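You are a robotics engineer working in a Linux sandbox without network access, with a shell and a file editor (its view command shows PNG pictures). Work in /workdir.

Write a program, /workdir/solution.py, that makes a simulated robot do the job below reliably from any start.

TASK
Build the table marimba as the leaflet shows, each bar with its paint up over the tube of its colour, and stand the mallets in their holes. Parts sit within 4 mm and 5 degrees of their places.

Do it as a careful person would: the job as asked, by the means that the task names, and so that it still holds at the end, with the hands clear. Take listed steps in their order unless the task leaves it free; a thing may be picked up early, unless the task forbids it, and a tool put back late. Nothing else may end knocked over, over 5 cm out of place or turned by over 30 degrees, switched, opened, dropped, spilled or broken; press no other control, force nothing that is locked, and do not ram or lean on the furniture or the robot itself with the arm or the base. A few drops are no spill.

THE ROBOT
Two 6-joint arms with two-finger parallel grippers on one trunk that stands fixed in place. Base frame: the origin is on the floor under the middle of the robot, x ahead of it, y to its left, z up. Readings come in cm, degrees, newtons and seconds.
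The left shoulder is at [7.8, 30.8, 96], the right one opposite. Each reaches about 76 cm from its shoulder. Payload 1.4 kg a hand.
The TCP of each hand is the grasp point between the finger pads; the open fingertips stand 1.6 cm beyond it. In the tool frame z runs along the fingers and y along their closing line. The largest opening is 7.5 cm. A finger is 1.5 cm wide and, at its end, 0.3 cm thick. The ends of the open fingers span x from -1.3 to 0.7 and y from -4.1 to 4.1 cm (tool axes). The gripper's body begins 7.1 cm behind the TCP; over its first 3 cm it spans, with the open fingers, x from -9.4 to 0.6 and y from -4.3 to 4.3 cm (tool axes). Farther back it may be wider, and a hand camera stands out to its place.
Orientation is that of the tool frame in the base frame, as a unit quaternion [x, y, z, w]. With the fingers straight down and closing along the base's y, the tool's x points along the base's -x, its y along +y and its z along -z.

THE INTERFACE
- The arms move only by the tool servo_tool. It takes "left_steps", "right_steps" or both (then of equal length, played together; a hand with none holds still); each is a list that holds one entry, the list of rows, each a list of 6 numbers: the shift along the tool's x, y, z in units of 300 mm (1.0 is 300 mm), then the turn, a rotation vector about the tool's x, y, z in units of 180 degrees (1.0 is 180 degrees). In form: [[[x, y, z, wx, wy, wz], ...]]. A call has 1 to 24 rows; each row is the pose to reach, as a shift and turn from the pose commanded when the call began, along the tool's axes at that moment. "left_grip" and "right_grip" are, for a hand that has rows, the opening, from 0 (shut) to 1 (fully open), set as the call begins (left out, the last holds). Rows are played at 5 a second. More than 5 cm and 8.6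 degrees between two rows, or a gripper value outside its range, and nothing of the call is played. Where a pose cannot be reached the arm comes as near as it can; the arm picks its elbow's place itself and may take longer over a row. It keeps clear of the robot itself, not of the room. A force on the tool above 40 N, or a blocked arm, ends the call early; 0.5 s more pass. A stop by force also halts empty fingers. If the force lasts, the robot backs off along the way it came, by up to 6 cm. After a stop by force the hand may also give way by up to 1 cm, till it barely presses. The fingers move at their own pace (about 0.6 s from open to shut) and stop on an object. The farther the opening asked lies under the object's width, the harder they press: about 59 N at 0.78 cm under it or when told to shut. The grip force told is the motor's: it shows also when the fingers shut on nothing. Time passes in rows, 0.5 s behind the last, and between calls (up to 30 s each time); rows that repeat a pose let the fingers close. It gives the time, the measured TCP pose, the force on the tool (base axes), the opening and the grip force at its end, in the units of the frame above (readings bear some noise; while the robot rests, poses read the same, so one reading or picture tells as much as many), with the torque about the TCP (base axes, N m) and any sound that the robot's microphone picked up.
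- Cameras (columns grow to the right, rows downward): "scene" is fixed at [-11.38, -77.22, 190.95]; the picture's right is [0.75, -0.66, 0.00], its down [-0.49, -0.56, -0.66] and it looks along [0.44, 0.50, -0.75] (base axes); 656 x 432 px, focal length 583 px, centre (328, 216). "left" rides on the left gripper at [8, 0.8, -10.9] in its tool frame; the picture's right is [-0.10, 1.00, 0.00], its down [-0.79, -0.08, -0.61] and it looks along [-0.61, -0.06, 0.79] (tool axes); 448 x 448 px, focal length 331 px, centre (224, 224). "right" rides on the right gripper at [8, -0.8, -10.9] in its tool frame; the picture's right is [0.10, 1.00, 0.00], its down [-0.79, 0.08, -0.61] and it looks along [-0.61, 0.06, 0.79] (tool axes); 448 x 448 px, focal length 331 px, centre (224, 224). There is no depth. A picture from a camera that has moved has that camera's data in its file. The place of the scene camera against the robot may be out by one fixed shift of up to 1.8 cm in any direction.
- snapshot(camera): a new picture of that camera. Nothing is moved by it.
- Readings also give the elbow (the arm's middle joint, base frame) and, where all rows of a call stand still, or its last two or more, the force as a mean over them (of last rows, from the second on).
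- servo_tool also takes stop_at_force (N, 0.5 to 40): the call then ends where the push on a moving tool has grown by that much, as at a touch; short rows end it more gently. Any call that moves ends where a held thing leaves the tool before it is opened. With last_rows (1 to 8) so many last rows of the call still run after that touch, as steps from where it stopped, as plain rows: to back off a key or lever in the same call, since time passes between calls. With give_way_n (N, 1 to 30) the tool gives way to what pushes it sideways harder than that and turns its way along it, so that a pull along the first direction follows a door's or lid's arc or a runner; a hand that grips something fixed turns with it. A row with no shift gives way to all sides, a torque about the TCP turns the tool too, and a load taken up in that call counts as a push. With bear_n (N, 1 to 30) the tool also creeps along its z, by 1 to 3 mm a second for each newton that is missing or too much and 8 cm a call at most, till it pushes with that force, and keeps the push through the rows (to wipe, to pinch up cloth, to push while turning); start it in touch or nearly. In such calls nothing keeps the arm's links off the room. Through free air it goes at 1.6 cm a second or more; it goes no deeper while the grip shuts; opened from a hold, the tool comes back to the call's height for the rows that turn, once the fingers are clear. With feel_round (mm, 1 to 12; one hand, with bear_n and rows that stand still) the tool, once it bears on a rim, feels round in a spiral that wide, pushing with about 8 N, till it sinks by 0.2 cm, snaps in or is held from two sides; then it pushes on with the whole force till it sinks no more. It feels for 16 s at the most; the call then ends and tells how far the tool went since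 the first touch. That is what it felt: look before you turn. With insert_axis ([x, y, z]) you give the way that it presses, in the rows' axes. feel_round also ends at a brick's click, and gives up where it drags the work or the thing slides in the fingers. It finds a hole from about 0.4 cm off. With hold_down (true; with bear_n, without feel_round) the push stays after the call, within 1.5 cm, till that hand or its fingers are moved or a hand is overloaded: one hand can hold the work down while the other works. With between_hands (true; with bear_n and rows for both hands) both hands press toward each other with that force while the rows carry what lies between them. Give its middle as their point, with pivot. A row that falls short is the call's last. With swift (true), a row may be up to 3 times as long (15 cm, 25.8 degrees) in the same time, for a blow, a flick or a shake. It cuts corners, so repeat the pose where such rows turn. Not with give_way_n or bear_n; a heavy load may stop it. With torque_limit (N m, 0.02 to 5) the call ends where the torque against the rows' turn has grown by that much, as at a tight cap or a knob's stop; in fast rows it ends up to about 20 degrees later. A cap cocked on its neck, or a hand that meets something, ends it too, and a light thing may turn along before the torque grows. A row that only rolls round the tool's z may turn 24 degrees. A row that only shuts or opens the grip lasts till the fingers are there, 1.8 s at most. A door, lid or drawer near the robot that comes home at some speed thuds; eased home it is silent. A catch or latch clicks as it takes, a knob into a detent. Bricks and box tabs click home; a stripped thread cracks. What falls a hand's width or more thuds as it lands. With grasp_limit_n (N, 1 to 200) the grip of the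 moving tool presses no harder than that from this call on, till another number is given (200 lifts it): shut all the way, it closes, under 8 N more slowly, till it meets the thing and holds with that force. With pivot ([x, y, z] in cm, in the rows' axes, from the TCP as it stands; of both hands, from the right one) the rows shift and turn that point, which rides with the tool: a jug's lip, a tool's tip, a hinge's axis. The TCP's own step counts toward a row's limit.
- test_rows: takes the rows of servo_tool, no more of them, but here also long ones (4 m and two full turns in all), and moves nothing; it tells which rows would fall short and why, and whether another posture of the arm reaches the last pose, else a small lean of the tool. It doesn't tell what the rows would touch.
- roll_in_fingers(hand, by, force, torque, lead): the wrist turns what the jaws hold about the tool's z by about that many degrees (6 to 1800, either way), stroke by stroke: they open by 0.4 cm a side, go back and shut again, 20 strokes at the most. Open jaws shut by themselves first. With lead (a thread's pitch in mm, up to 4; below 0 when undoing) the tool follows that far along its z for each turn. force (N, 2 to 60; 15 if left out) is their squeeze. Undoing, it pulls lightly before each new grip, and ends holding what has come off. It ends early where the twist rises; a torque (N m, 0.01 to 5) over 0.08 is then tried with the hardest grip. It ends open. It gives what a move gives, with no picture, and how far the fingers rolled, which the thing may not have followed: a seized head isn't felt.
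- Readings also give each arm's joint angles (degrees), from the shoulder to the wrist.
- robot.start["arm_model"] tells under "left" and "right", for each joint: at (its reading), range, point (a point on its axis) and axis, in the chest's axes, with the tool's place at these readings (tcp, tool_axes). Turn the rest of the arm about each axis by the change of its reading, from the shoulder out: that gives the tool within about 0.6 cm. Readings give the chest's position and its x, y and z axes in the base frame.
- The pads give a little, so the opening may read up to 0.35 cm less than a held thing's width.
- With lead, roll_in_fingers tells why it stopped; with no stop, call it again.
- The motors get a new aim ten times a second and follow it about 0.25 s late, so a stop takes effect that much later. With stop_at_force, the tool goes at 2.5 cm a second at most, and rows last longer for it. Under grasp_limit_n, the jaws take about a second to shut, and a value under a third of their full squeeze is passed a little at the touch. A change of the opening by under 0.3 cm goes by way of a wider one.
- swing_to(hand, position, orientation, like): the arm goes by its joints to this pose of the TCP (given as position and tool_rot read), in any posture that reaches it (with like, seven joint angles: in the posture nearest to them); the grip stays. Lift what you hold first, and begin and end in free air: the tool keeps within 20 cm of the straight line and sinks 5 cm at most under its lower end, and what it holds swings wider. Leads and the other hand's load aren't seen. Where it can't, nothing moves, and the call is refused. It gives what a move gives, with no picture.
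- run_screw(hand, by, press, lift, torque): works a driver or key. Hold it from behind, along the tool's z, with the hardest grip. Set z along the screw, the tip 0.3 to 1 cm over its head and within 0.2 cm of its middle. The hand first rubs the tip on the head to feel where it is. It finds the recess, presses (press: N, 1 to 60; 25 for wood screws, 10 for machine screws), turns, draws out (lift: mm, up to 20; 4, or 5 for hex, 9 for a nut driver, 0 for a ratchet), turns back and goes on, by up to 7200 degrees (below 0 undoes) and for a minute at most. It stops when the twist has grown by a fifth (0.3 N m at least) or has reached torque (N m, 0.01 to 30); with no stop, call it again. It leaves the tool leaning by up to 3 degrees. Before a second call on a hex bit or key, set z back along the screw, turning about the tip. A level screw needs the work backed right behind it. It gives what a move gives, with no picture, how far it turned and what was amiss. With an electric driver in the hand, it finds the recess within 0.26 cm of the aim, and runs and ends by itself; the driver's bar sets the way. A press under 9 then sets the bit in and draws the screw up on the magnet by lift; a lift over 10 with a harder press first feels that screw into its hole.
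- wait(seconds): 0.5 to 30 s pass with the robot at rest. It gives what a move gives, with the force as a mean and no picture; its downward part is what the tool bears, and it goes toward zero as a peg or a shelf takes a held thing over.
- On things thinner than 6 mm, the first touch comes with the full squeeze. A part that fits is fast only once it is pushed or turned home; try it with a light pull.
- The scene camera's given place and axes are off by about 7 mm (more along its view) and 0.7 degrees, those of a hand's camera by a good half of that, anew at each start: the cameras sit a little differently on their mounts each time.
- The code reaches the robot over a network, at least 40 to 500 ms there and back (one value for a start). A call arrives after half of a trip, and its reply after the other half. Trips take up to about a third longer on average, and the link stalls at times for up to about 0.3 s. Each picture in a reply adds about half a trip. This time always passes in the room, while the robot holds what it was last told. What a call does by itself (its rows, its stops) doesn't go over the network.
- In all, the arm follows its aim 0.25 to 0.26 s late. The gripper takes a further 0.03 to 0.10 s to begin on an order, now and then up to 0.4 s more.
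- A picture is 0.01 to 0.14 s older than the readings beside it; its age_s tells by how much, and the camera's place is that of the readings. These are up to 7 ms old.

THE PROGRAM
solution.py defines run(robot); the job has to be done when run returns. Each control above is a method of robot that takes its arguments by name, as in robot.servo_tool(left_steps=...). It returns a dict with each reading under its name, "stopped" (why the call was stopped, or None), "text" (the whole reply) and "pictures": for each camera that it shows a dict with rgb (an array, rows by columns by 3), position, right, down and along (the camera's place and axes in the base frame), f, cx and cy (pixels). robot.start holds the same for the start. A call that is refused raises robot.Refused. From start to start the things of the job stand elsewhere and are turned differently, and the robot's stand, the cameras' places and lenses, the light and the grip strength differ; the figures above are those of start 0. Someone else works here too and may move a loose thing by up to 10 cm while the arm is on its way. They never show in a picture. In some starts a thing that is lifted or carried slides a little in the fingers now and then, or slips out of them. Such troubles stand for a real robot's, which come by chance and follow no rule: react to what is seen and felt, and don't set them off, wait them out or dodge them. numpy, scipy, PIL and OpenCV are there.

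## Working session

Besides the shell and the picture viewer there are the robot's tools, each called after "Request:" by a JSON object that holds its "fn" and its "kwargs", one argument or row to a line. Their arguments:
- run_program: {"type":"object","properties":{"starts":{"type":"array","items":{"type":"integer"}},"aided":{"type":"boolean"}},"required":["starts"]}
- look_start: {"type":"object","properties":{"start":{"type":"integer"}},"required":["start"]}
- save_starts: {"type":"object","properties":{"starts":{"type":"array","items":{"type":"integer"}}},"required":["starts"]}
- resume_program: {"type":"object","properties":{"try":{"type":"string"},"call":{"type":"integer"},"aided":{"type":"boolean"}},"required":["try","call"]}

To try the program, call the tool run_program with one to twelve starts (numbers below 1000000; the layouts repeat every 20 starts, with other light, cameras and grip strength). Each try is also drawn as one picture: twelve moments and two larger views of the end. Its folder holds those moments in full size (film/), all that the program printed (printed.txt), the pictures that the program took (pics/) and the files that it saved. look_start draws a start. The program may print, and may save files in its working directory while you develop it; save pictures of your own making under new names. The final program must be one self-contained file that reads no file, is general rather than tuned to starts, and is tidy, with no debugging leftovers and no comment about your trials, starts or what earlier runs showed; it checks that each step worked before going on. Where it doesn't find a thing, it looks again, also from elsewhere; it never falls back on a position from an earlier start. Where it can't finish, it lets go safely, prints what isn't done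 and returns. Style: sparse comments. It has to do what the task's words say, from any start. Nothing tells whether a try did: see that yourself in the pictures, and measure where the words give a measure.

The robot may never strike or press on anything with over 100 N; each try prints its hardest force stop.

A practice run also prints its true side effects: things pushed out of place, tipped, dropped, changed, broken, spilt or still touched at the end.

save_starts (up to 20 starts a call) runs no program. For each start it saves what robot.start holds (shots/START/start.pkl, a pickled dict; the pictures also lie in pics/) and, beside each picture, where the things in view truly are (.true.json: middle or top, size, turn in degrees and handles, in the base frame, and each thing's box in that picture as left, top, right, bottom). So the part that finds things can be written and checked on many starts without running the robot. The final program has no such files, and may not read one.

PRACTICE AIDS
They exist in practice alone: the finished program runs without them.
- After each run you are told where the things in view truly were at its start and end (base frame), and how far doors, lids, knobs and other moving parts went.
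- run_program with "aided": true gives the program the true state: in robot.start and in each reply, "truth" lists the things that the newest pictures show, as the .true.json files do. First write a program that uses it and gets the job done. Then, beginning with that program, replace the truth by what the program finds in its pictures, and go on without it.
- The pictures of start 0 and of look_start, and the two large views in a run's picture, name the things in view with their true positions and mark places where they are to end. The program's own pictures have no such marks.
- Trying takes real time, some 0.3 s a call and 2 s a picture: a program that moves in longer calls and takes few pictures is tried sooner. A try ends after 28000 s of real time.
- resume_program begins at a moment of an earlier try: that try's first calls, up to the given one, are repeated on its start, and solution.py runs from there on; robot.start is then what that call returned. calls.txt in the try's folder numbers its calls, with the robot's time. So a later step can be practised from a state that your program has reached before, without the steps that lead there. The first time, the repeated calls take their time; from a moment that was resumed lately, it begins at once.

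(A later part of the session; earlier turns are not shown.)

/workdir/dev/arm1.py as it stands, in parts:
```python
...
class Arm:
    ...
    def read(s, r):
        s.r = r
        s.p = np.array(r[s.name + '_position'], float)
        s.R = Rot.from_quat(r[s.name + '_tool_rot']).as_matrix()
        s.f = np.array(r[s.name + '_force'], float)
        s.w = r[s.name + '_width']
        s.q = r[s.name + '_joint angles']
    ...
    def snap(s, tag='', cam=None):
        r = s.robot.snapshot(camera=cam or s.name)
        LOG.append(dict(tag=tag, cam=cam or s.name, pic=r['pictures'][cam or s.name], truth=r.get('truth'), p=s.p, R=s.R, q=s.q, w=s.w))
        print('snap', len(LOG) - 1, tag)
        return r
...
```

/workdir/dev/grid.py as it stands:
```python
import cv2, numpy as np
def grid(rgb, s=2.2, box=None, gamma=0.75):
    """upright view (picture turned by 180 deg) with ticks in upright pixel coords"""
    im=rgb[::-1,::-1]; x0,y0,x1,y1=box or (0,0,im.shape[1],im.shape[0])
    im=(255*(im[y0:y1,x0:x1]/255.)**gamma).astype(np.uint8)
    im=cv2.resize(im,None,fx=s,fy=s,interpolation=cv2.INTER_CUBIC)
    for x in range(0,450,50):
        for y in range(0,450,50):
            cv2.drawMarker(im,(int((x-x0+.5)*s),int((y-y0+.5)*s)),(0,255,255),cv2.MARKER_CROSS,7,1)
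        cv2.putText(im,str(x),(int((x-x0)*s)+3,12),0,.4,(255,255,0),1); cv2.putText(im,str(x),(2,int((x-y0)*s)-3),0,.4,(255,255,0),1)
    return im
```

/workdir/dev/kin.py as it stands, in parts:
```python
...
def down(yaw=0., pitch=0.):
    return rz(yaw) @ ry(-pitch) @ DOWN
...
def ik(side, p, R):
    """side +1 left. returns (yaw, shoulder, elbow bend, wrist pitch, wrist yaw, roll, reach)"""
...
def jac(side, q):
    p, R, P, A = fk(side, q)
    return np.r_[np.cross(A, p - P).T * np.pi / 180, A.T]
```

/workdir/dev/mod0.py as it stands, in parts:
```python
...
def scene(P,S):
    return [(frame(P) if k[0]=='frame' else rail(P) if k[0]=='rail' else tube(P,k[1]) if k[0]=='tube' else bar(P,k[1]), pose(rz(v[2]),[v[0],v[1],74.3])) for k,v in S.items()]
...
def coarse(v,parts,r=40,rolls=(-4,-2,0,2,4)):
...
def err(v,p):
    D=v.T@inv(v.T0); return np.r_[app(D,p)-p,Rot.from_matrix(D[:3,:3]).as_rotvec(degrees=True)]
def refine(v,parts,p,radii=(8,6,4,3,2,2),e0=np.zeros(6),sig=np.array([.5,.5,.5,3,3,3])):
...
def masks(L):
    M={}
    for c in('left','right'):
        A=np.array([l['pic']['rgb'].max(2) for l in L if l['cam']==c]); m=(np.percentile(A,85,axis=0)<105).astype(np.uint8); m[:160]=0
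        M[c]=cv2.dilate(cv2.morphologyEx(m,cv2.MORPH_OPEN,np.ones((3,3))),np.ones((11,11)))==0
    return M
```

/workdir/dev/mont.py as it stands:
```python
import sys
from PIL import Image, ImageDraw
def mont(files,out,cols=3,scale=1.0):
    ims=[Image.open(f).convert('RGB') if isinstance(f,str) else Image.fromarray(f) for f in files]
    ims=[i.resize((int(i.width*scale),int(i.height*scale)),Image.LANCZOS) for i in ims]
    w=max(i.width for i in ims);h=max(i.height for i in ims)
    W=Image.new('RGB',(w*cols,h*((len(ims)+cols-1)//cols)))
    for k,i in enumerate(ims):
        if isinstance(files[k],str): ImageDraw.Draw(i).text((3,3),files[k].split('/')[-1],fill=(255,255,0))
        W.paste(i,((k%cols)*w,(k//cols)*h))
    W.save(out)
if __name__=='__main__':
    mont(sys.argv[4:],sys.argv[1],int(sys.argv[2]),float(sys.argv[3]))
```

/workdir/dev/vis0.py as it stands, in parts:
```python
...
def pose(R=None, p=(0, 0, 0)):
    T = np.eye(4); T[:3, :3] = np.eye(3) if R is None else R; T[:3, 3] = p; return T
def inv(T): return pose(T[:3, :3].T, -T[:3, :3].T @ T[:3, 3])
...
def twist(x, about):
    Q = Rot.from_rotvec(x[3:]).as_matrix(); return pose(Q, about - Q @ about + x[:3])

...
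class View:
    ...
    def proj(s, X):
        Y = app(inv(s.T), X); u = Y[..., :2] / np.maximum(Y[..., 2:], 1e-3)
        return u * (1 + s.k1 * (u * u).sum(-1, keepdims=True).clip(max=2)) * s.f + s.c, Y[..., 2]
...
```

```bash
cd /workdir; for d in runs/00[5-7]*; do echo $d; head -1 $d/printed.txt; tail -1 $d/printed.txt; done; grep step runs/005*/printed.txt | grep -v snap; grep "^step" runs/006*/printed.txt | awk 'NR%3==2'
```

```text
runs/005_start0
2 /workdir/runs/005_start0 True 1798019590.1286445
1798019682.1191542
runs/005_start4
2 /workdir/runs/005_start4 True 1798019588.8481002
1798019711.1725757
runs/005_start7
2 /workdir/runs/005_start7 True 1798019590.1746767
1798019688.0821283
runs/005_start0/printed.txt:step 0.2 [-0.17 -0.32 -0.42  1.34  0.52 -0.12] [-0.4 -0.7  0.2] 4.8
runs/005_start0/printed.txt:step 0.4 [-0.02 -0.02 -0.46  1.33  0.59  0.27] [-0.4 -0.7  0.3] 5.7
runs/005_start0/printed.txt:step 0.6 [ 0.22  0.08 -0.34  1.27  0.59  0.37] [0.6 0.3 0.5] 6.5
runs/005_start0/printed.txt:step 0.8 [ 0.41  0.16 -0.05  1.2   0.77  0.69] [-0.2 -0.5 -0.1] 7.4
runs/005_start0/printed.txt:step 1.0 [0.64 0.32 0.58 1.2  0.89 0.79] [1.1 1.1 0.1] 8.4
runs/005_start0/printed.txt:step 1.2 [1.06 0.47 0.83 1.12 0.75 0.86] [-0.6 -1.   0.1] 9.3
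runs/005_start0/printed.txt:step 1.4 [1.12 0.76 0.67 1.35 1.21 1.07] [-0.2 -0.4  1. ] 10.1
runs/005_start0/printed.txt:step 1.6 [1.35 0.97 1.2  1.26 1.29 1.19] [-1.9 -0.4  0.6] 11.0
runs/005_start0/printed.txt:step 1.4 [1.16 1.03 1.13 1.34 1.45 1.32] [-1.5 -0.9  0.5] 12.1
runs/005_start0/printed.txt:step 1.2 [1.12 1.14 0.97 1.29 1.36 1.16] [0.8 0.1 1.4] 12.9
runs/005_start0/printed.txt:step 1.0 [0.99 1.09 1.01 1.29 1.41 1.15] [0.3 0.1 0.2] 13.8
runs/005_start0/printed.txt:step 0.8 [1.02 1.04 1.12 0.83 1.09 0.81] [0.4 0.9 0.2] 14.7
runs/005_start0/printed.txt:step 0.6 [0.91 0.99 1.16 0.84 1.04 0.56] [-0.6 -0.5 -0.7] 15.8
runs/005_start0/printed.txt:step 0.4 [0.75 0.99 1.05 0.86 0.82 0.58] [ 0.3  0.6 -0.5] 16.6
runs/005_start0/printed.txt:step 0.2 [0.56 1.   0.95 0.73 0.76 0.45] [ 0.  -0.5 -0.1] 17.5
runs/005_start0/printed.txt:step 0.0 [ 0.37  0.81  0.92 -0.15  0.38  0.09] [-0.8 -0.4 -0.5] 18.3
runs/005_start0/printed.txt:step -0.2 [-0.01  0.7   0.64 -0.1   0.22 -0.03] [ 1.6  0.1 -0.2] 19.4
runs/005_start0/printed.txt:step -0.4 [-0.28  0.69 -0.09 -0.14  0.24 -0.13] [-0.8 -0.3 -1.5] 20.3
runs/005_start0/printed.txt:step -0.6 [-0.52  0.39 -0.18 -0.23 -0.05 -0.33] [ 0.2  0.4 -0.9] 21.1
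runs/005_start0/printed.txt:step -0.8 [-0.66  0.13 -0.63 -0.36 -0.35 -0.68] [2.5 0.4 0.4] 22.2
runs/005_start0/printed.txt:step -1.0 [-0.8  -0.   -0.73 -0.51 -0.54 -0.9 ] [ 0.4  0.6 -0.4] 23.3
runs/005_start0/printed.txt:step -1.2 [-1.09 -0.21 -0.72 -0.55 -0.53 -0.95] [ 0.2  0.2 -0.1] 24.1
runs/005_start0/printed.txt:step -1.4 [-1.19 -0.41 -0.89 -1.03 -0.97 -1.28] [-1.5 -0.7 -1. ] 25.0
runs/005_start0/printed.txt:step -1.6 [-1.33 -0.49 -1.68 -1.06 -1.09 -1.44] [ 0.7 -0.2 -0.7] 25.8
runs/005_start0/printed.txt:step -1.4 [-1.12 -0.48 -1.73 -0.99 -1.2  -1.49] [-0.5 -0.3 -0.1] 27.0
runs/005_start0/printed.txt:step -1.2 [-1.16 -0.61 -1.46 -1.16 -1.13 -1.35] [0.4 0.2 0. ] 27.9
runs/005_start0/printed.txt:step -1.0 [-1.   -0.55 -1.05 -0.99 -1.04 -1.27] [-0.5 -0.3 -0.4] 28.8
runs/005_start0/printed.txt:step -0.8 [-0.86 -0.63 -0.82 -1.05 -1.18 -1.24] [ 0.2 -0.4 -0.1] 29.7
runs/005_start0/printed.txt:step -0.6 [-0.83 -0.56 -0.82 -0.86 -0.77 -1.11] [1.9 0.3 1. ] 30.8
runs/005_start0/printed.txt:step -0.4 [-0.59 -0.55 -0.43 -0.89 -0.72 -0.81] [ 0.1 -0.6 -0.3] 31.6
runs/005_start0/printed.txt:step -0.2 [-0.39 -0.61  0.54 -1.11 -0.6  -0.67] [ 0.5 -0.3 -0.5] 32.5
runs/005_start0/printed.txt:step -0.0 [-0.22 -0.53  0.34 -0.59 -0.27 -0.42] [ 0.8 -0.4  0.5] 33.3
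runs/005_start0/printed.txt:step 0.2 [ 0.02 -0.61  0.58 -0.51 -0.15 -0.12] [ 0.3 -0.6  0.6] 34.4
runs/005_start0/printed.txt:step 0.4 [ 0.15 -0.54  0.7  -0.4   0.15 -0.17] [1.  0.6 0.6] 35.3
runs/005_start0/printed.txt:step 0.6 [ 0.4  -0.15  0.4   0.61  0.18  0.02] [-0.9 -0.6  0.1] 36.1
runs/005_start0/printed.txt:step 0.8 [ 0.52 -0.02  0.59  0.44  0.42  0.26] [0.8 1.2 0.6] 37.0
runs/005_start4/printed.txt:step 0.2 [-0.02 -0.92  0.33  1.01  0.35 -0.18] [-1.7 -0.7  1.1] 7.9
runs/005_start4/printed.txt:step 0.4 [ 0.33 -0.51  0.33  0.85  0.29  0.07] [-1.  -1.1 -0.2] 9.2
runs/005_start4/printed.txt:step 0.6 [ 0.42 -0.25  0.33  0.79  0.49  0.12] [-1.7 -1.  -0.1] 10.4
runs/005_start4/printed.txt:step 0.8 [0.49 0.12 0.3  0.89 0.73 0.38] [-0.3 -0.1  0.4] 11.8
runs/005_start4/printed.txt:step 1.0 [0.8  0.11 1.12 0.64 0.76 0.84] [ 0.8 -0.3 -0.3] 13.7
runs/005_start4/printed.txt:step 1.2 [0.98 0.24 1.26 0.82 0.94 1.02] [0.4 0.5 0.5] 14.9
runs/005_start4/printed.txt:step 1.4 [1.27 0.5  1.47 0.9  0.95 1.12] [ 0.  -0.7  0.5] 16.2
runs/005_start4/printed.txt:step 1.6 [1.4  0.63 1.54 1.24 1.37 1.12] [ 0.4 -0.5 -0.8] 17.4
runs/005_start4/printed.txt:step 1.4 [1.32 0.73 1.44 1.5  1.43 1.26] [-1.4 -0.8 -0.5] 19.3
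runs/005_start4/printed.txt:step 1.2 [1.22 0.77 1.34 1.58 1.31 1.16] [-1.6 -0.6 -0.1] 20.6
runs/005_start4/printed.txt:step 1.0 [1.22 0.7  1.35 1.52 1.23 1.08] [-1.4 -0.1 -0.1] 21.7
runs/005_start4/printed.txt:step 0.8 [0.99 0.73 1.18 1.31 1.08 0.81] [-0.6  0.2 -0.8] 23.0
runs/005_start4/printed.txt:step 0.6 [0.88 0.65 1.29 0.84 0.87 0.94] [-0.4  0.4 -0.3] 25.1
runs/005_start4/printed.txt:step 0.4 [0.68 0.72 0.84 0.87 0.7  0.65] [-0.5  0.6 -1.2] 26.3
runs/005_start4/printed.txt:step 0.2 [0.42 0.67 0.75 0.6  0.74 0.58] [-0.3 -1.   0.2] 27.5
runs/005_start4/printed.txt:step 0.0 [0.26 0.6  0.65 0.4  0.53 0.27] [0.5 0.3 0. ] 28.7
runs/005_start4/printed.txt:step -0.2 [-0.    0.48  0.4  -0.05  0.26  0.14] [1.8 1.  0.2] 30.8
runs/005_start4/printed.txt:step -0.4 [-0.17  0.59 -0.29  0.1   0.24  0.02] [-0.8  0.2 -1.1] 32.1
runs/005_start4/printed.txt:step -0.6 [-0.22  0.42 -0.2  -0.13 -0.37 -0.27] [-0.2  0.2 -0.9] 33.3
runs/005_start4/printed.txt:step -0.8 [-0.58  0.1  -0.3  -0.27 -0.38 -0.43] [ 0.4  0.  -0.6] 34.5
runs/005_start4/printed.txt:step -1.0 [-0.7  -0.05 -0.58 -0.29 -0.72 -0.61] [-0.2 -0.3 -0.3] 36.5
runs/005_start4/printed.txt:step -1.2 [-0.95 -0.34 -0.71 -0.53 -0.72 -0.87] [-0.2  0.6 -0.3] 37.7
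runs/005_start4/printed.txt:step -1.4 [-1.18 -0.49 -1.3  -0.71 -0.77 -1.22] [1.  0.6 0.6] 39.0
runs/005_start4/printed.txt:step -1.6 [-1.34 -0.59 -1.48 -0.86 -1.18 -1.32] [-0.3 -0.5  0. ] 40.3
runs/005_start4/printed.txt:step -1.4 [-1.32 -0.6  -1.49 -0.98 -1.12 -1.35] [-1.3 -0.2 -0.2] 42.4
runs/005_start4/printed.txt:step -1.2 [-1.27 -0.61 -1.42 -1.03 -1.11 -1.27] [ 0.5  0.  -0.5] 43.7
runs/005_start4/printed.txt:step -1.0 [-1.15 -0.71 -0.98 -1.17 -1.05 -1.21] [0.7 0.6 0.3] 44.9
runs/005_start4/printed.txt:step -0.8 [-1.   -0.72 -0.97 -1.16 -0.91 -1.03] [0.9 0.  0.9] 46.2
runs/005_start4/printed.txt:step -0.6 [-0.72 -0.7  -0.89 -1.16 -0.91 -0.84] [ 1.4 -0.2 -0.2] 48.1
runs/005_start4/printed.txt:step -0.4 [-0.48 -0.62 -0.9  -0.86 -0.84 -0.78] [ 0.4 -0.5  0. ] 49.4
runs/005_start4/printed.txt:step -0.2 [-0.29 -0.53 -0.45 -0.64 -0.59 -0.45] [-0.6 -1.1  0.7] 50.6
runs/005_start4/printed.txt:step -0.0 [-0.11 -0.66  0.16 -0.87 -0.52 -0.33] [1.2 0.8 0.8] 51.8
runs/005_start4/printed.txt:step 0.2 [ 0.04 -0.53  0.08 -0.37 -0.13 -0.1 ] [-1.1 -1.2  0.6] 53.9
runs/005_start4/printed.txt:step 0.4 [ 0.32 -0.33  0.08 -0.32 -0.03 -0.1 ] [-0.4 -0.6  0.9] 55.1
runs/005_start4/printed.txt:step 0.6 [0.66 0.19 0.01 0.3  0.08 0.09] [-0.7 -0.2  0.6] 56.3
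runs/005_start4/printed.txt:step 0.8 [0.75 0.19 0.14 0.42 0.39 0.34] [-0.2 -0.4  0.3] 57.4
runs/005_start7/printed.txt:step 0.2 [-0.15 -0.48  0.78  0.47  0.46 -0.4 ] [-2.1 -1.1  0. ] 6.2
runs/005_start7/printed.txt:step 0.4 [ 0.   -0.36  0.62  0.49  0.55  0.29] [-1.9 -1.1 -0.3] 7.3
runs/005_start7/printed.txt:step 0.6 [ 0.17 -0.13  0.79  0.47  0.56  0.42] [ 0.8 -0.3  0.2] 8.3
runs/005_start7/printed.txt:step 0.8 [0.42 0.09 0.82 0.6  0.62 0.46] [-0.2  0.4  0.4] 9.2
runs/005_start7/printed.txt:step 1.0 [0.8  0.38 0.68 0.73 0.6  0.53] [0.  0.2 0.4] 10.4
runs/005_start7/printed.txt:step 1.2 [0.87 0.4  0.91 0.67 0.89 0.82] [-0.4  0.3 -0.2] 11.3
runs/005_start7/printed.txt:step 1.4 [1.14 0.58 1.1  0.76 1.06 1.04] [-1.1  0.   0.7] 12.2
runs/005_start7/printed.txt:step 1.6 [1.28 0.95 1.08 1.4  1.3  1.14] [-0.3  0.  -0.1] 13.2
runs/005_start7/printed.txt:step 1.4 [1.25 0.97 1.1  1.38 1.22 1.19] [-0.5 -0.2  0.2] 14.4
runs/005_start7/printed.txt:step 1.2 [1.23 0.93 1.11 1.12 1.26 1.24] [ 2.   0.2 -0.2] 15.3
runs/005_start7/printed.txt:step 1.0 [1.01 1.06 0.95 1.29 1.21 1.1 ] [-1.5 -0.1 -0.3] 16.2
runs/005_start7/printed.txt:step 0.8 [0.94 0.97 0.97 1.22 1.23 1.18] [-1.   0.2  0.1] 17.1
runs/005_start7/printed.txt:step 0.6 [0.81 0.91 0.92 1.12 1.04 0.8 ] [ 0.   0.4 -0.7] 18.4
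runs/005_start7/printed.txt:step 0.4 [0.63 1.01 0.78 1.1  0.84 0.82] [-0.4 -0.2 -0.9] 19.3
runs/005_start7/printed.txt:step 0.2 [0.52 0.93 0.48 0.47 0.72 0.76] [-1.6 -0.6 -0.6] 20.2
runs/005_start7/printed.txt:step 0.0 [0.24 0.94 0.41 0.47 0.48 0.28] [-1.3 -0.3 -0.2] 21.1
runs/005_start7/printed.txt:step -0.2 [0.05 0.68 0.32 0.05 0.33 0.15] [-0.2  0.5  0. ] 22.4
runs/005_start7/printed.txt:step -0.4 [-0.02  0.6   0.15  0.06 -0.19 -0.03] [-0.2 -0.1 -0.9] 23.3
runs/005_start7/printed.txt:step -0.6 [-0.24  0.51 -0.44  0.25 -0.25 -0.21] [ 0.1 -0.2 -0.1] 24.2
runs/005_start7/printed.txt:step -0.8 [-0.51  0.31 -0.82  0.06 -0.43 -0.49] [1.4 1.7 0.1] 25.1
runs/005_start7/printed.txt:step -1.0 [-0.72  0.1  -0.88 -0.56 -0.6  -0.56] [ 0.6  0.3 -0.3] 26.3
runs/005_start7/printed.txt:step -1.2 [-0.88 -0.17 -0.77 -0.68 -0.95 -0.96] [ 0.7  0.6 -0.9] 27.3
runs/005_start7/printed.txt:step -1.4 [-1.18 -0.37 -0.77 -0.9  -1.03 -1.07] [ 1.2  0.7 -0.4] 28.2
runs/005_start7/printed.txt:step -1.6 [-1.37 -0.73 -1.13 -1.17 -1.24 -1.13] [0.9 2.4 0.6] 29.1
runs/005_start7/printed.txt:step -1.4 [-1.29 -0.74 -1.18 -1.12 -1.19 -1.22] [ 1.7  0.5 -0.7] 30.4
runs/005_start7/printed.txt:step -1.2 [-1.2  -0.71 -1.17 -1.08 -1.08 -1.24] [0.1 0.8 0.4] 31.3
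runs/005_start7/printed.txt:step -1.0 [-1.12 -0.61 -1.25 -1.11 -1.06 -1.09] [1.5 0.5 0.5] 32.3
runs/005_start7/printed.txt:step -0.8 [-0.99 -0.6  -1.31 -0.91 -1.22 -1.17] [0.7 0.8 1.1] 33.3
runs/005_start7/printed.txt:step -0.6 [-0.9  -0.56 -1.18 -0.9  -0.87 -1.06] [0.1 0.1 0.5] 34.5
runs/005_start7/printed.txt:step -0.4 [-0.54 -0.62 -0.85 -0.73 -0.86 -0.75] [ 0.6 -0.3 -1.1] 35.5
runs/005_start7/printed.txt:step -0.2 [-0.51 -0.68 -0.61 -0.87 -0.5  -0.56] [ 0.1 -0.1  0.5] 36.4
runs/005_start7/printed.txt:step -0.0 [-0.21 -0.56 -0.34 -0.61 -0.42 -0.38] [-1.8 -1.  -0.7] 37.5
runs/005_start7/printed.txt:step 0.2 [-0.04 -0.32 -0.34 -0.26 -0.19 -0.23] [-0.2  0.5  0.3] 38.7
runs/005_start7/printed.txt:step 0.4 [ 0.18  0.02 -0.29  0.37 -0.06 -0.05] [1.5 0.5 0.4] 39.8
runs/005_start7/printed.txt:step 0.6 [0.37 0.   0.03 0.38 0.19 0.11] [-0.3 -0.1  1.1] 40.7
runs/005_start7/printed.txt:step 0.8 [0.58 0.34 0.09 0.52 0.27 0.64] [ 0.7  0.2 -0.2] 41.6grep: runs/006*/printed.txt: No such file or directory
```

```bash
cd /workdir/dev; cat > t4.py <<'E'
from kin import *
import re
np.set_printoptions(suppress=True,precision=2,linewidth=200)
q0=ik(-1,[58,-12,93],down(0,45))[:6]; print(q0); J=jac(-1,q0); print(J)
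for s in (0,4,7):
    D=np.array([[float(x) for x in re.findall(r'-?\d+\.\d*',l)][:7] for l in open(f'../runs/005_start{s}/printed.txt') if l.startswith('step')])
    e=D[:,1:]-D[:,:1]
    dn=e[14:24]; up=np.r_[e[5:8],e[31:]]
    print('down',dn.mean(0),dn.std(0),'cart sd',(dn@J.T).std(0)); print('up  ',up.mean(0),up.std(0),'cart sd',(up@J.T).std(0))
    print(np.corrcoef(np.r_[dn-dn.mean(0),up-up.mean(0)].T)[1:4,1:4].ravel())
E
python3 t4.py
cat > t5.py <<'E'
from mod0 import *
import pickle
from mont import mont
from grid import grid
np.set_printoptions(suppress=True,precision=2,linewidth=200)
P,_=pickle.load(open('../tmp/ba.pkl','rb')); P={k:v for k,v in P.items() if type(k)==str and k!='f'}
M=masks(pickle.load(open('../runs/004_start0/log.pkl','rb')))
L=pickle.load(open('../runs/005_start0/log.pkl','rb'))
parts=scene(P,{('frame',0):[63.36,-.7,-9.44]})
for l in L[:11]:
    e=[-0.2,0.2,-0.4,-3.2,1.3,3.6]
    v=View(l['pic']); v.mask=M[l['cam']]; v.T=twist(np.r_[e[:3],np.radians(e[3:])],l['p'])@v.T0
    b=coarse(v,parts,25,(-2,0,2)); q=refine(v,parts,l['p'],e0=np.array(e))
    print(q[0],q[1],err(v,l['p']),ik(-1,l['p'],l['R'])[:6])
mont([grid(L[i]['pic']['rgb'],2.1,(0,0,448,290),.55) for i in (11,13,15,16)],'../tmp/a.png',2,1)
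E
python3 t5.py
```

```text
[ 22.55  34.83  78.9   23.54 -15.73 -16.36]
[[-0.31 -0.05 -0.4  -0.33 -0.07 -0.  ]
 [ 0.91 -0.02 -0.17 -0.14  0.28 -0.08]
 [ 0.   -0.92 -0.66 -0.23 -0.04 -0.  ]
 [ 0.   -0.38 -0.38 -0.38  0.68 -0.71]
 [ 0.    0.92  0.92  0.92  0.28 -0.  ]
 [ 1.    0.    0.    0.    0.68  0.71]]
down [0.2  0.96 0.46 0.36 0.51 0.18] [0.1  0.1  0.3  0.23 0.09 0.07] cart sd [0.1  0.08 0.11 0.08 0.19 0.11]
up   [-0.22 -0.73 -0.11 -0.36 -0.33 -0.44] [0.05 0.12 0.38 0.29 0.08 0.1 ] cart sd [0.09 0.03 0.2  0.13 0.21 0.1 ]
[ 1.   -0.52  0.37 -0.52  1.   -0.75  0.37 -0.75  1.  ]
down [0.25 0.84 0.39 0.53 0.46 0.33] [0.05 0.18 0.2  0.17 0.13 0.07] cart sd [0.06 0.04 0.13 0.17 0.19 0.06]
up   [-0.11 -0.75 -0.18 -0.51 -0.39 -0.38] [0.08 0.18 0.29 0.19 0.1  0.12] cart sd [0.08 0.1  0.12 0.13 0.16 0.06]
[ 1.   -0.69  0.32 -0.69  1.   -0.51  0.32 -0.51  1.  ]
down [0.29 0.98 0.36 0.51 0.38 0.37] [0.05 0.12 0.2  0.19 0.1  0.09] cart sd [0.07 0.06 0.14 0.12 0.21 0.11]
up   [-0.25 -0.6  -0.49 -0.37 -0.4  -0.39] [0.04 0.14 0.16 0.21 0.07 0.1 ] cart sd [0.03 0.03 0.08 0.13 0.16 0.05]
[ 1.   -0.58  0.7  -0.58  1.   -0.68  0.7  -0.68  1.  ]
506 0.87 [-0.39  0.25  0.02 -1.91  0.63  3.85] [ 16.69  13.9   83.4   73.88  -2.51 -16.49]
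420 0.96 [-0.32 -0.01 -0.47 -3.92  1.14  2.3 ] [ 22.1   34.38  78.39  25.12 -15.28 -16.93]
468 0.97 [-0.32 -0.04 -0.43 -4.01  0.97  2.24] [ 22.96  34.99  78.85  24.74 -14.97 -15.67]
581 0.9 [-0.29 -0.09 -0.4  -3.96  0.94  2.35] [ 23.9   35.8   80.09  24.81 -14.44 -15.17]
570 0.89 [-0.43  0.22 -0.48 -4.    1.06  2.72] [ 23.57  35.87  80.01  24.37 -14.64 -15.56]
505 0.92 [-0.42  0.28 -0.55 -4.05  1.11  2.7 ] [ 22.92  35.64  79.82  23.39 -15.35 -16.27]
384 0.95 [-0.42  0.25 -0.57 -4.04  1.29  2.64] [ 21.89  34.96  78.27  23.19 -16.09 -17.04]
219 0.96 [-0.44  0.35 -0.65 -4.11  1.24  2.52] [ 21.21  34.34  77.22  22.49 -16.83 -17.8 ]
258 0.97 [-0.32  0.04 -0.56 -4.06  1.12  2.14] [ 21.68  34.21  78.08  22.49 -16.91 -17.6 ]
378 0.93 [-0.3  -0.02 -0.53 -4.05  1.01  2.17] [ 22.33  34.31  79.24  22.95 -16.   -16.78]
468 0.96 [-0.32 -0.04 -0.45 -4.    0.97  2.21] [ 23.07  34.82  79.49  23.98 -15.31 -16.1 ]
```

View /workdir/tmp/a.png

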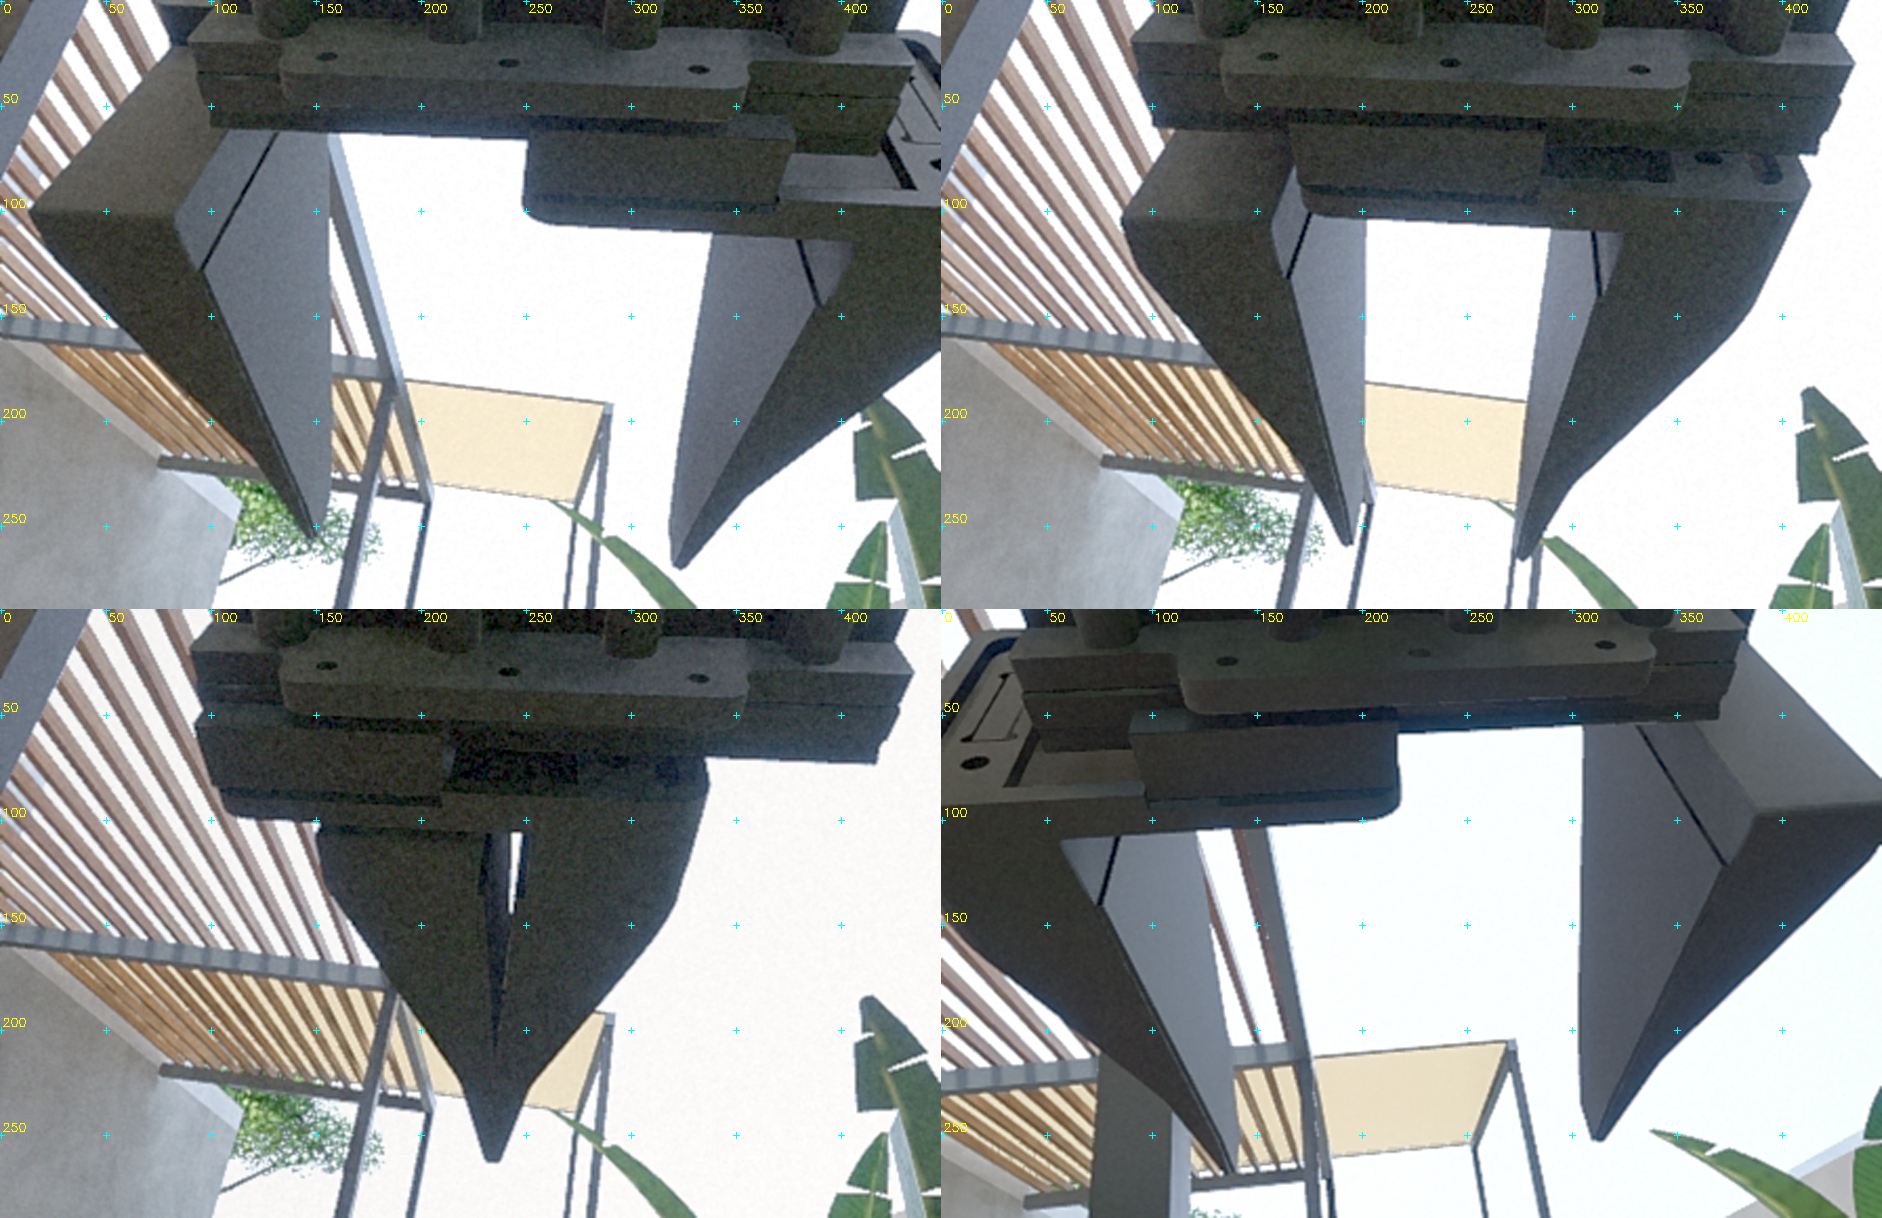

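```bash
cd /workdir/dev; cat > t6.py <<'E'
from mod0 import *
import pickle
np.set_printoptions(suppress=True,precision=2,linewidth=200)
L=pickle.load(open('../runs/005_start0/log.pkl','rb'))
for i in (11,16):
    l=L[i]; v=View(l['pic']); print(inv(pose(l['R'],l['p']))@v.T0)
M=inv(pose(L[11]['R'],L[11]['p']))@View(L[11]['pic']).T0
W=[7.5,3.41,0]
A={'tip':[(314,536),(408,545),(489,553)],'farbend':[(329,490),(424,497),None],'pad':[(203,271),(346,276),None],'corner':[(175,217),(331,227),(478,233)],'ocorner':[(31,211),(181,221),(316,228)],'bend1':[(46,255),(195,268),(328,277)],'bend2':[(255,468),(368,478),(459,484)],'fartop':[(329,140),(426,230),None]}
B={'tip':[(680,568),(580,560),(497,553)],'farbend':[(670,522),(572,520),None],'pad':[(820,308),(659,296),None],'bend2':[(742,500),(630,485),(528,485)],'bend1':[None,(810,318),(668,305)],'ocorner':[None,(868,183),(710,175)],'rack':[(524,205),(358,192),(220,195)]}
for sg,D in((1,A),(-1,B)):
  for k,P in D.items():
    H=np.zeros((3,3));b=np.zeros(3)
    for w,p in zip(W,P):
        if p is None: continue
        d=M[:3,:3]@np.r_[(448-np.array(p)/2.1-224)/331.4,1]; d/=np.linalg.norm(d); o=M[:3,3]-[0,sg*w/2,0]; Q=np.eye(3)-np.outer(d,d); H+=Q;b+=Q@o
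    d=M[:3,:3]@np.r_[(448-np.array(P[0] or P[1])/2.1-224)/331.4,1]
    print(sg,k,np.linalg.solve(H,b), M[:3,3]+d*(sg*3.75-M[1,3])/d[1] if P[0] else '')
E
python3 t6.py; cd ..; python3 -c "
from PIL import Image
W=Image.new('RGB',(1800,750))
W.paste(Image.open('shots/3/pics/000_scene.png').crop((120,20,320,240)).resize((680,750),Image.LANCZOS),(0,0))
W.paste(Image.open('shots/6/pics/000_scene.png').crop((310,130,510,350)).resize((680,750),Image.LANCZOS),(680,0))
W.paste(Image.open('shots/10/pics/000_scene.png').crop((80,70,250,280)).resize((440,545),Image.LANCZOS),(1360,0))
W.point(lambda v:int(255*(v/255)**.6)).save('tmp/a.png')"
```

```text
[[  0.1   -0.79  -0.61   8.03]
 [  1.     0.08   0.06  -0.71]
 [  0.    -0.61   0.79 -10.95]
 [  0.     0.     0.     1.  ]]
[[ -0.1   -0.79  -0.61   8.06]
 [  1.    -0.08  -0.06   0.8 ]
 [ -0.    -0.61   0.79 -10.92]
 [  0.     0.     0.     1.  ]]
1 tip [ 0.4  -0.39  1.65] [-0.36  3.75  2.86]
1 farbend [-0.43 -0.63  1.04] [-1.82  3.75  3.03]
1 pad [ 0.19  0.07 -4.95] [ 0.33  3.75 -5.03]
1 corner [ 0.69 -0.07 -6.1 ] [ 0.53  3.75 -5.98]
1 ocorner [ 0.46  1.99 -5.89] [ 2.78  3.75 -7.45]
1 bend1 [ 0.82  1.82 -5.46] [ 2.89  3.75 -7.06]
1 bend2 [ 0.61  0.18 -0.93] [ 0.92  3.75 -1.35]
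1 fartop [ 0.03 -1.51 -6.27] [-6.45  3.75 -3.46]
-1 tip [ 0.49 -0.57  1.5 ] [ 1.67 -3.75 -0.45]
-1 farbend [-0.38 -0.37  1.25] [ 0.48 -3.75 -0.1 ]
-1 pad [ 0.5  -0.74 -5.21] [ 1.99 -3.75 -6.33]
-1 bend2 [ 0.51 -1.06 -1.04] [ 2.43 -3.75 -3.54]
-1 bend1 [ 1.03 -2.46 -5.47] 
-1 ocorner [ 0.47 -2.65 -6.88] 
-1 rack [ 0.37  3.12 -6.31] [ 268.17   -3.75 -168.28]
```

View /workdir/tmp/a.png

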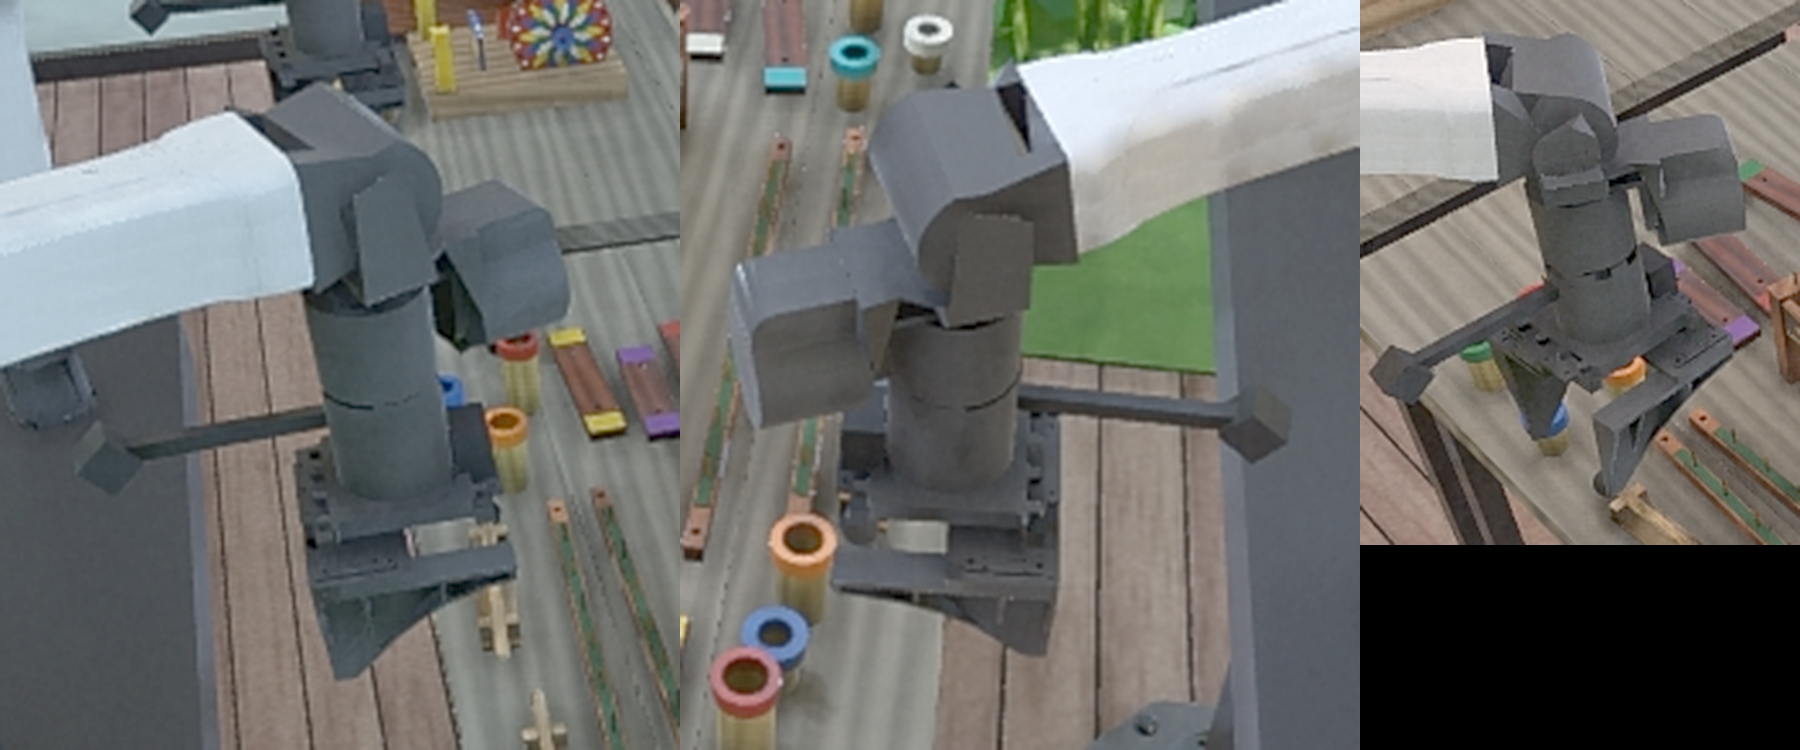

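```bash
cd /workdir/dev; cat > t7.py <<'E'
from mod0 import *
import pickle
from mont import mont
np.set_printoptions(suppress=True,precision=2,linewidth=200)
L=pickle.load(open('../runs/004_start0/log.pkl','rb')); P,C=pickle.load(open('../tmp/ba.pkl','rb'))
def ortho(i,z,x0,x1,y0,y1,s=36):
    v=View(L[i]['pic']); v.T=C[i]
    Y,X=np.meshgrid(np.arange(y1,y0,-1/s),np.arange(x1,x0,-1/s)); u=v.proj(np.stack([X,Y,X*0+z],-1))[0].astype(np.float32)
    im=cv2.remap((255*(v.rgb/255.)**.75).astype(np.uint8),u[...,0],u[...,1],cv2.INTER_CUBIC)
    for x in range(x0,x1+1,2):
        cv2.putText(im,str(x),(0,int((x1-x)*s)),0,.4,(255,255,0))
        for y in range(y0,y1+1,2): cv2.drawMarker(im,(int((y1-y)*s),int((x1-x)*s)),(0,255,255),0,5); cv2.putText(im,str(y),(int((y1-y)*s),10),0,.4,(255,255,0))
    return im
mont([ortho(58,76.6,34,42,2,26),ortho(38,76.6,34,42,2,26),ortho(28,76.6,34,42,-22,2),ortho(0,76.6,34,42,-22,2),ortho(28,74.3,28,42,-22,2),ortho(0,74.3,28,42,-22,2)],'../tmp/a.png',2,1)
st=pickle.load(open(f'/workdir/shots/0/start.pkl','rb')); c=st['pictures']['scene']
def onz(u,v,z): d=c['along']+c['right']*(u-c['cx'])/c['f']+c['down']*(v-c['cy'])/c['f']; return c['position']+d*(z-c['position'][2])/d[2]
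print([onz(u,v,74.3) for u,v in [(143,137),(311,58),(410,420),(540,373),(560,352),(560,207)]])
E
python3 t7.py; python3 -c "
from PIL import Image
im=Image.open('../tmp/a.png'); W=Image.new('RGB',(im.width,288*2+504))
W.paste(im.crop((0,0,im.width,288)),(0,0));W.paste(im.crop((0,504,im.width,792)),(0,288));W.paste(im.crop((0,1008,im.width,1512)),(0,576));W.save('../tmp/a.png')"
```

```text
[array([35.42, 61.21, 74.3 ]), array([100.81,  59.72,  74.3 ]), array([ 32.5 , -52.56,  74.3 ]), array([ 61.11, -63.92,  74.3 ]), array([ 68.65, -63.87,  74.3 ]), array([105.87, -38.78,  74.3 ])]
```

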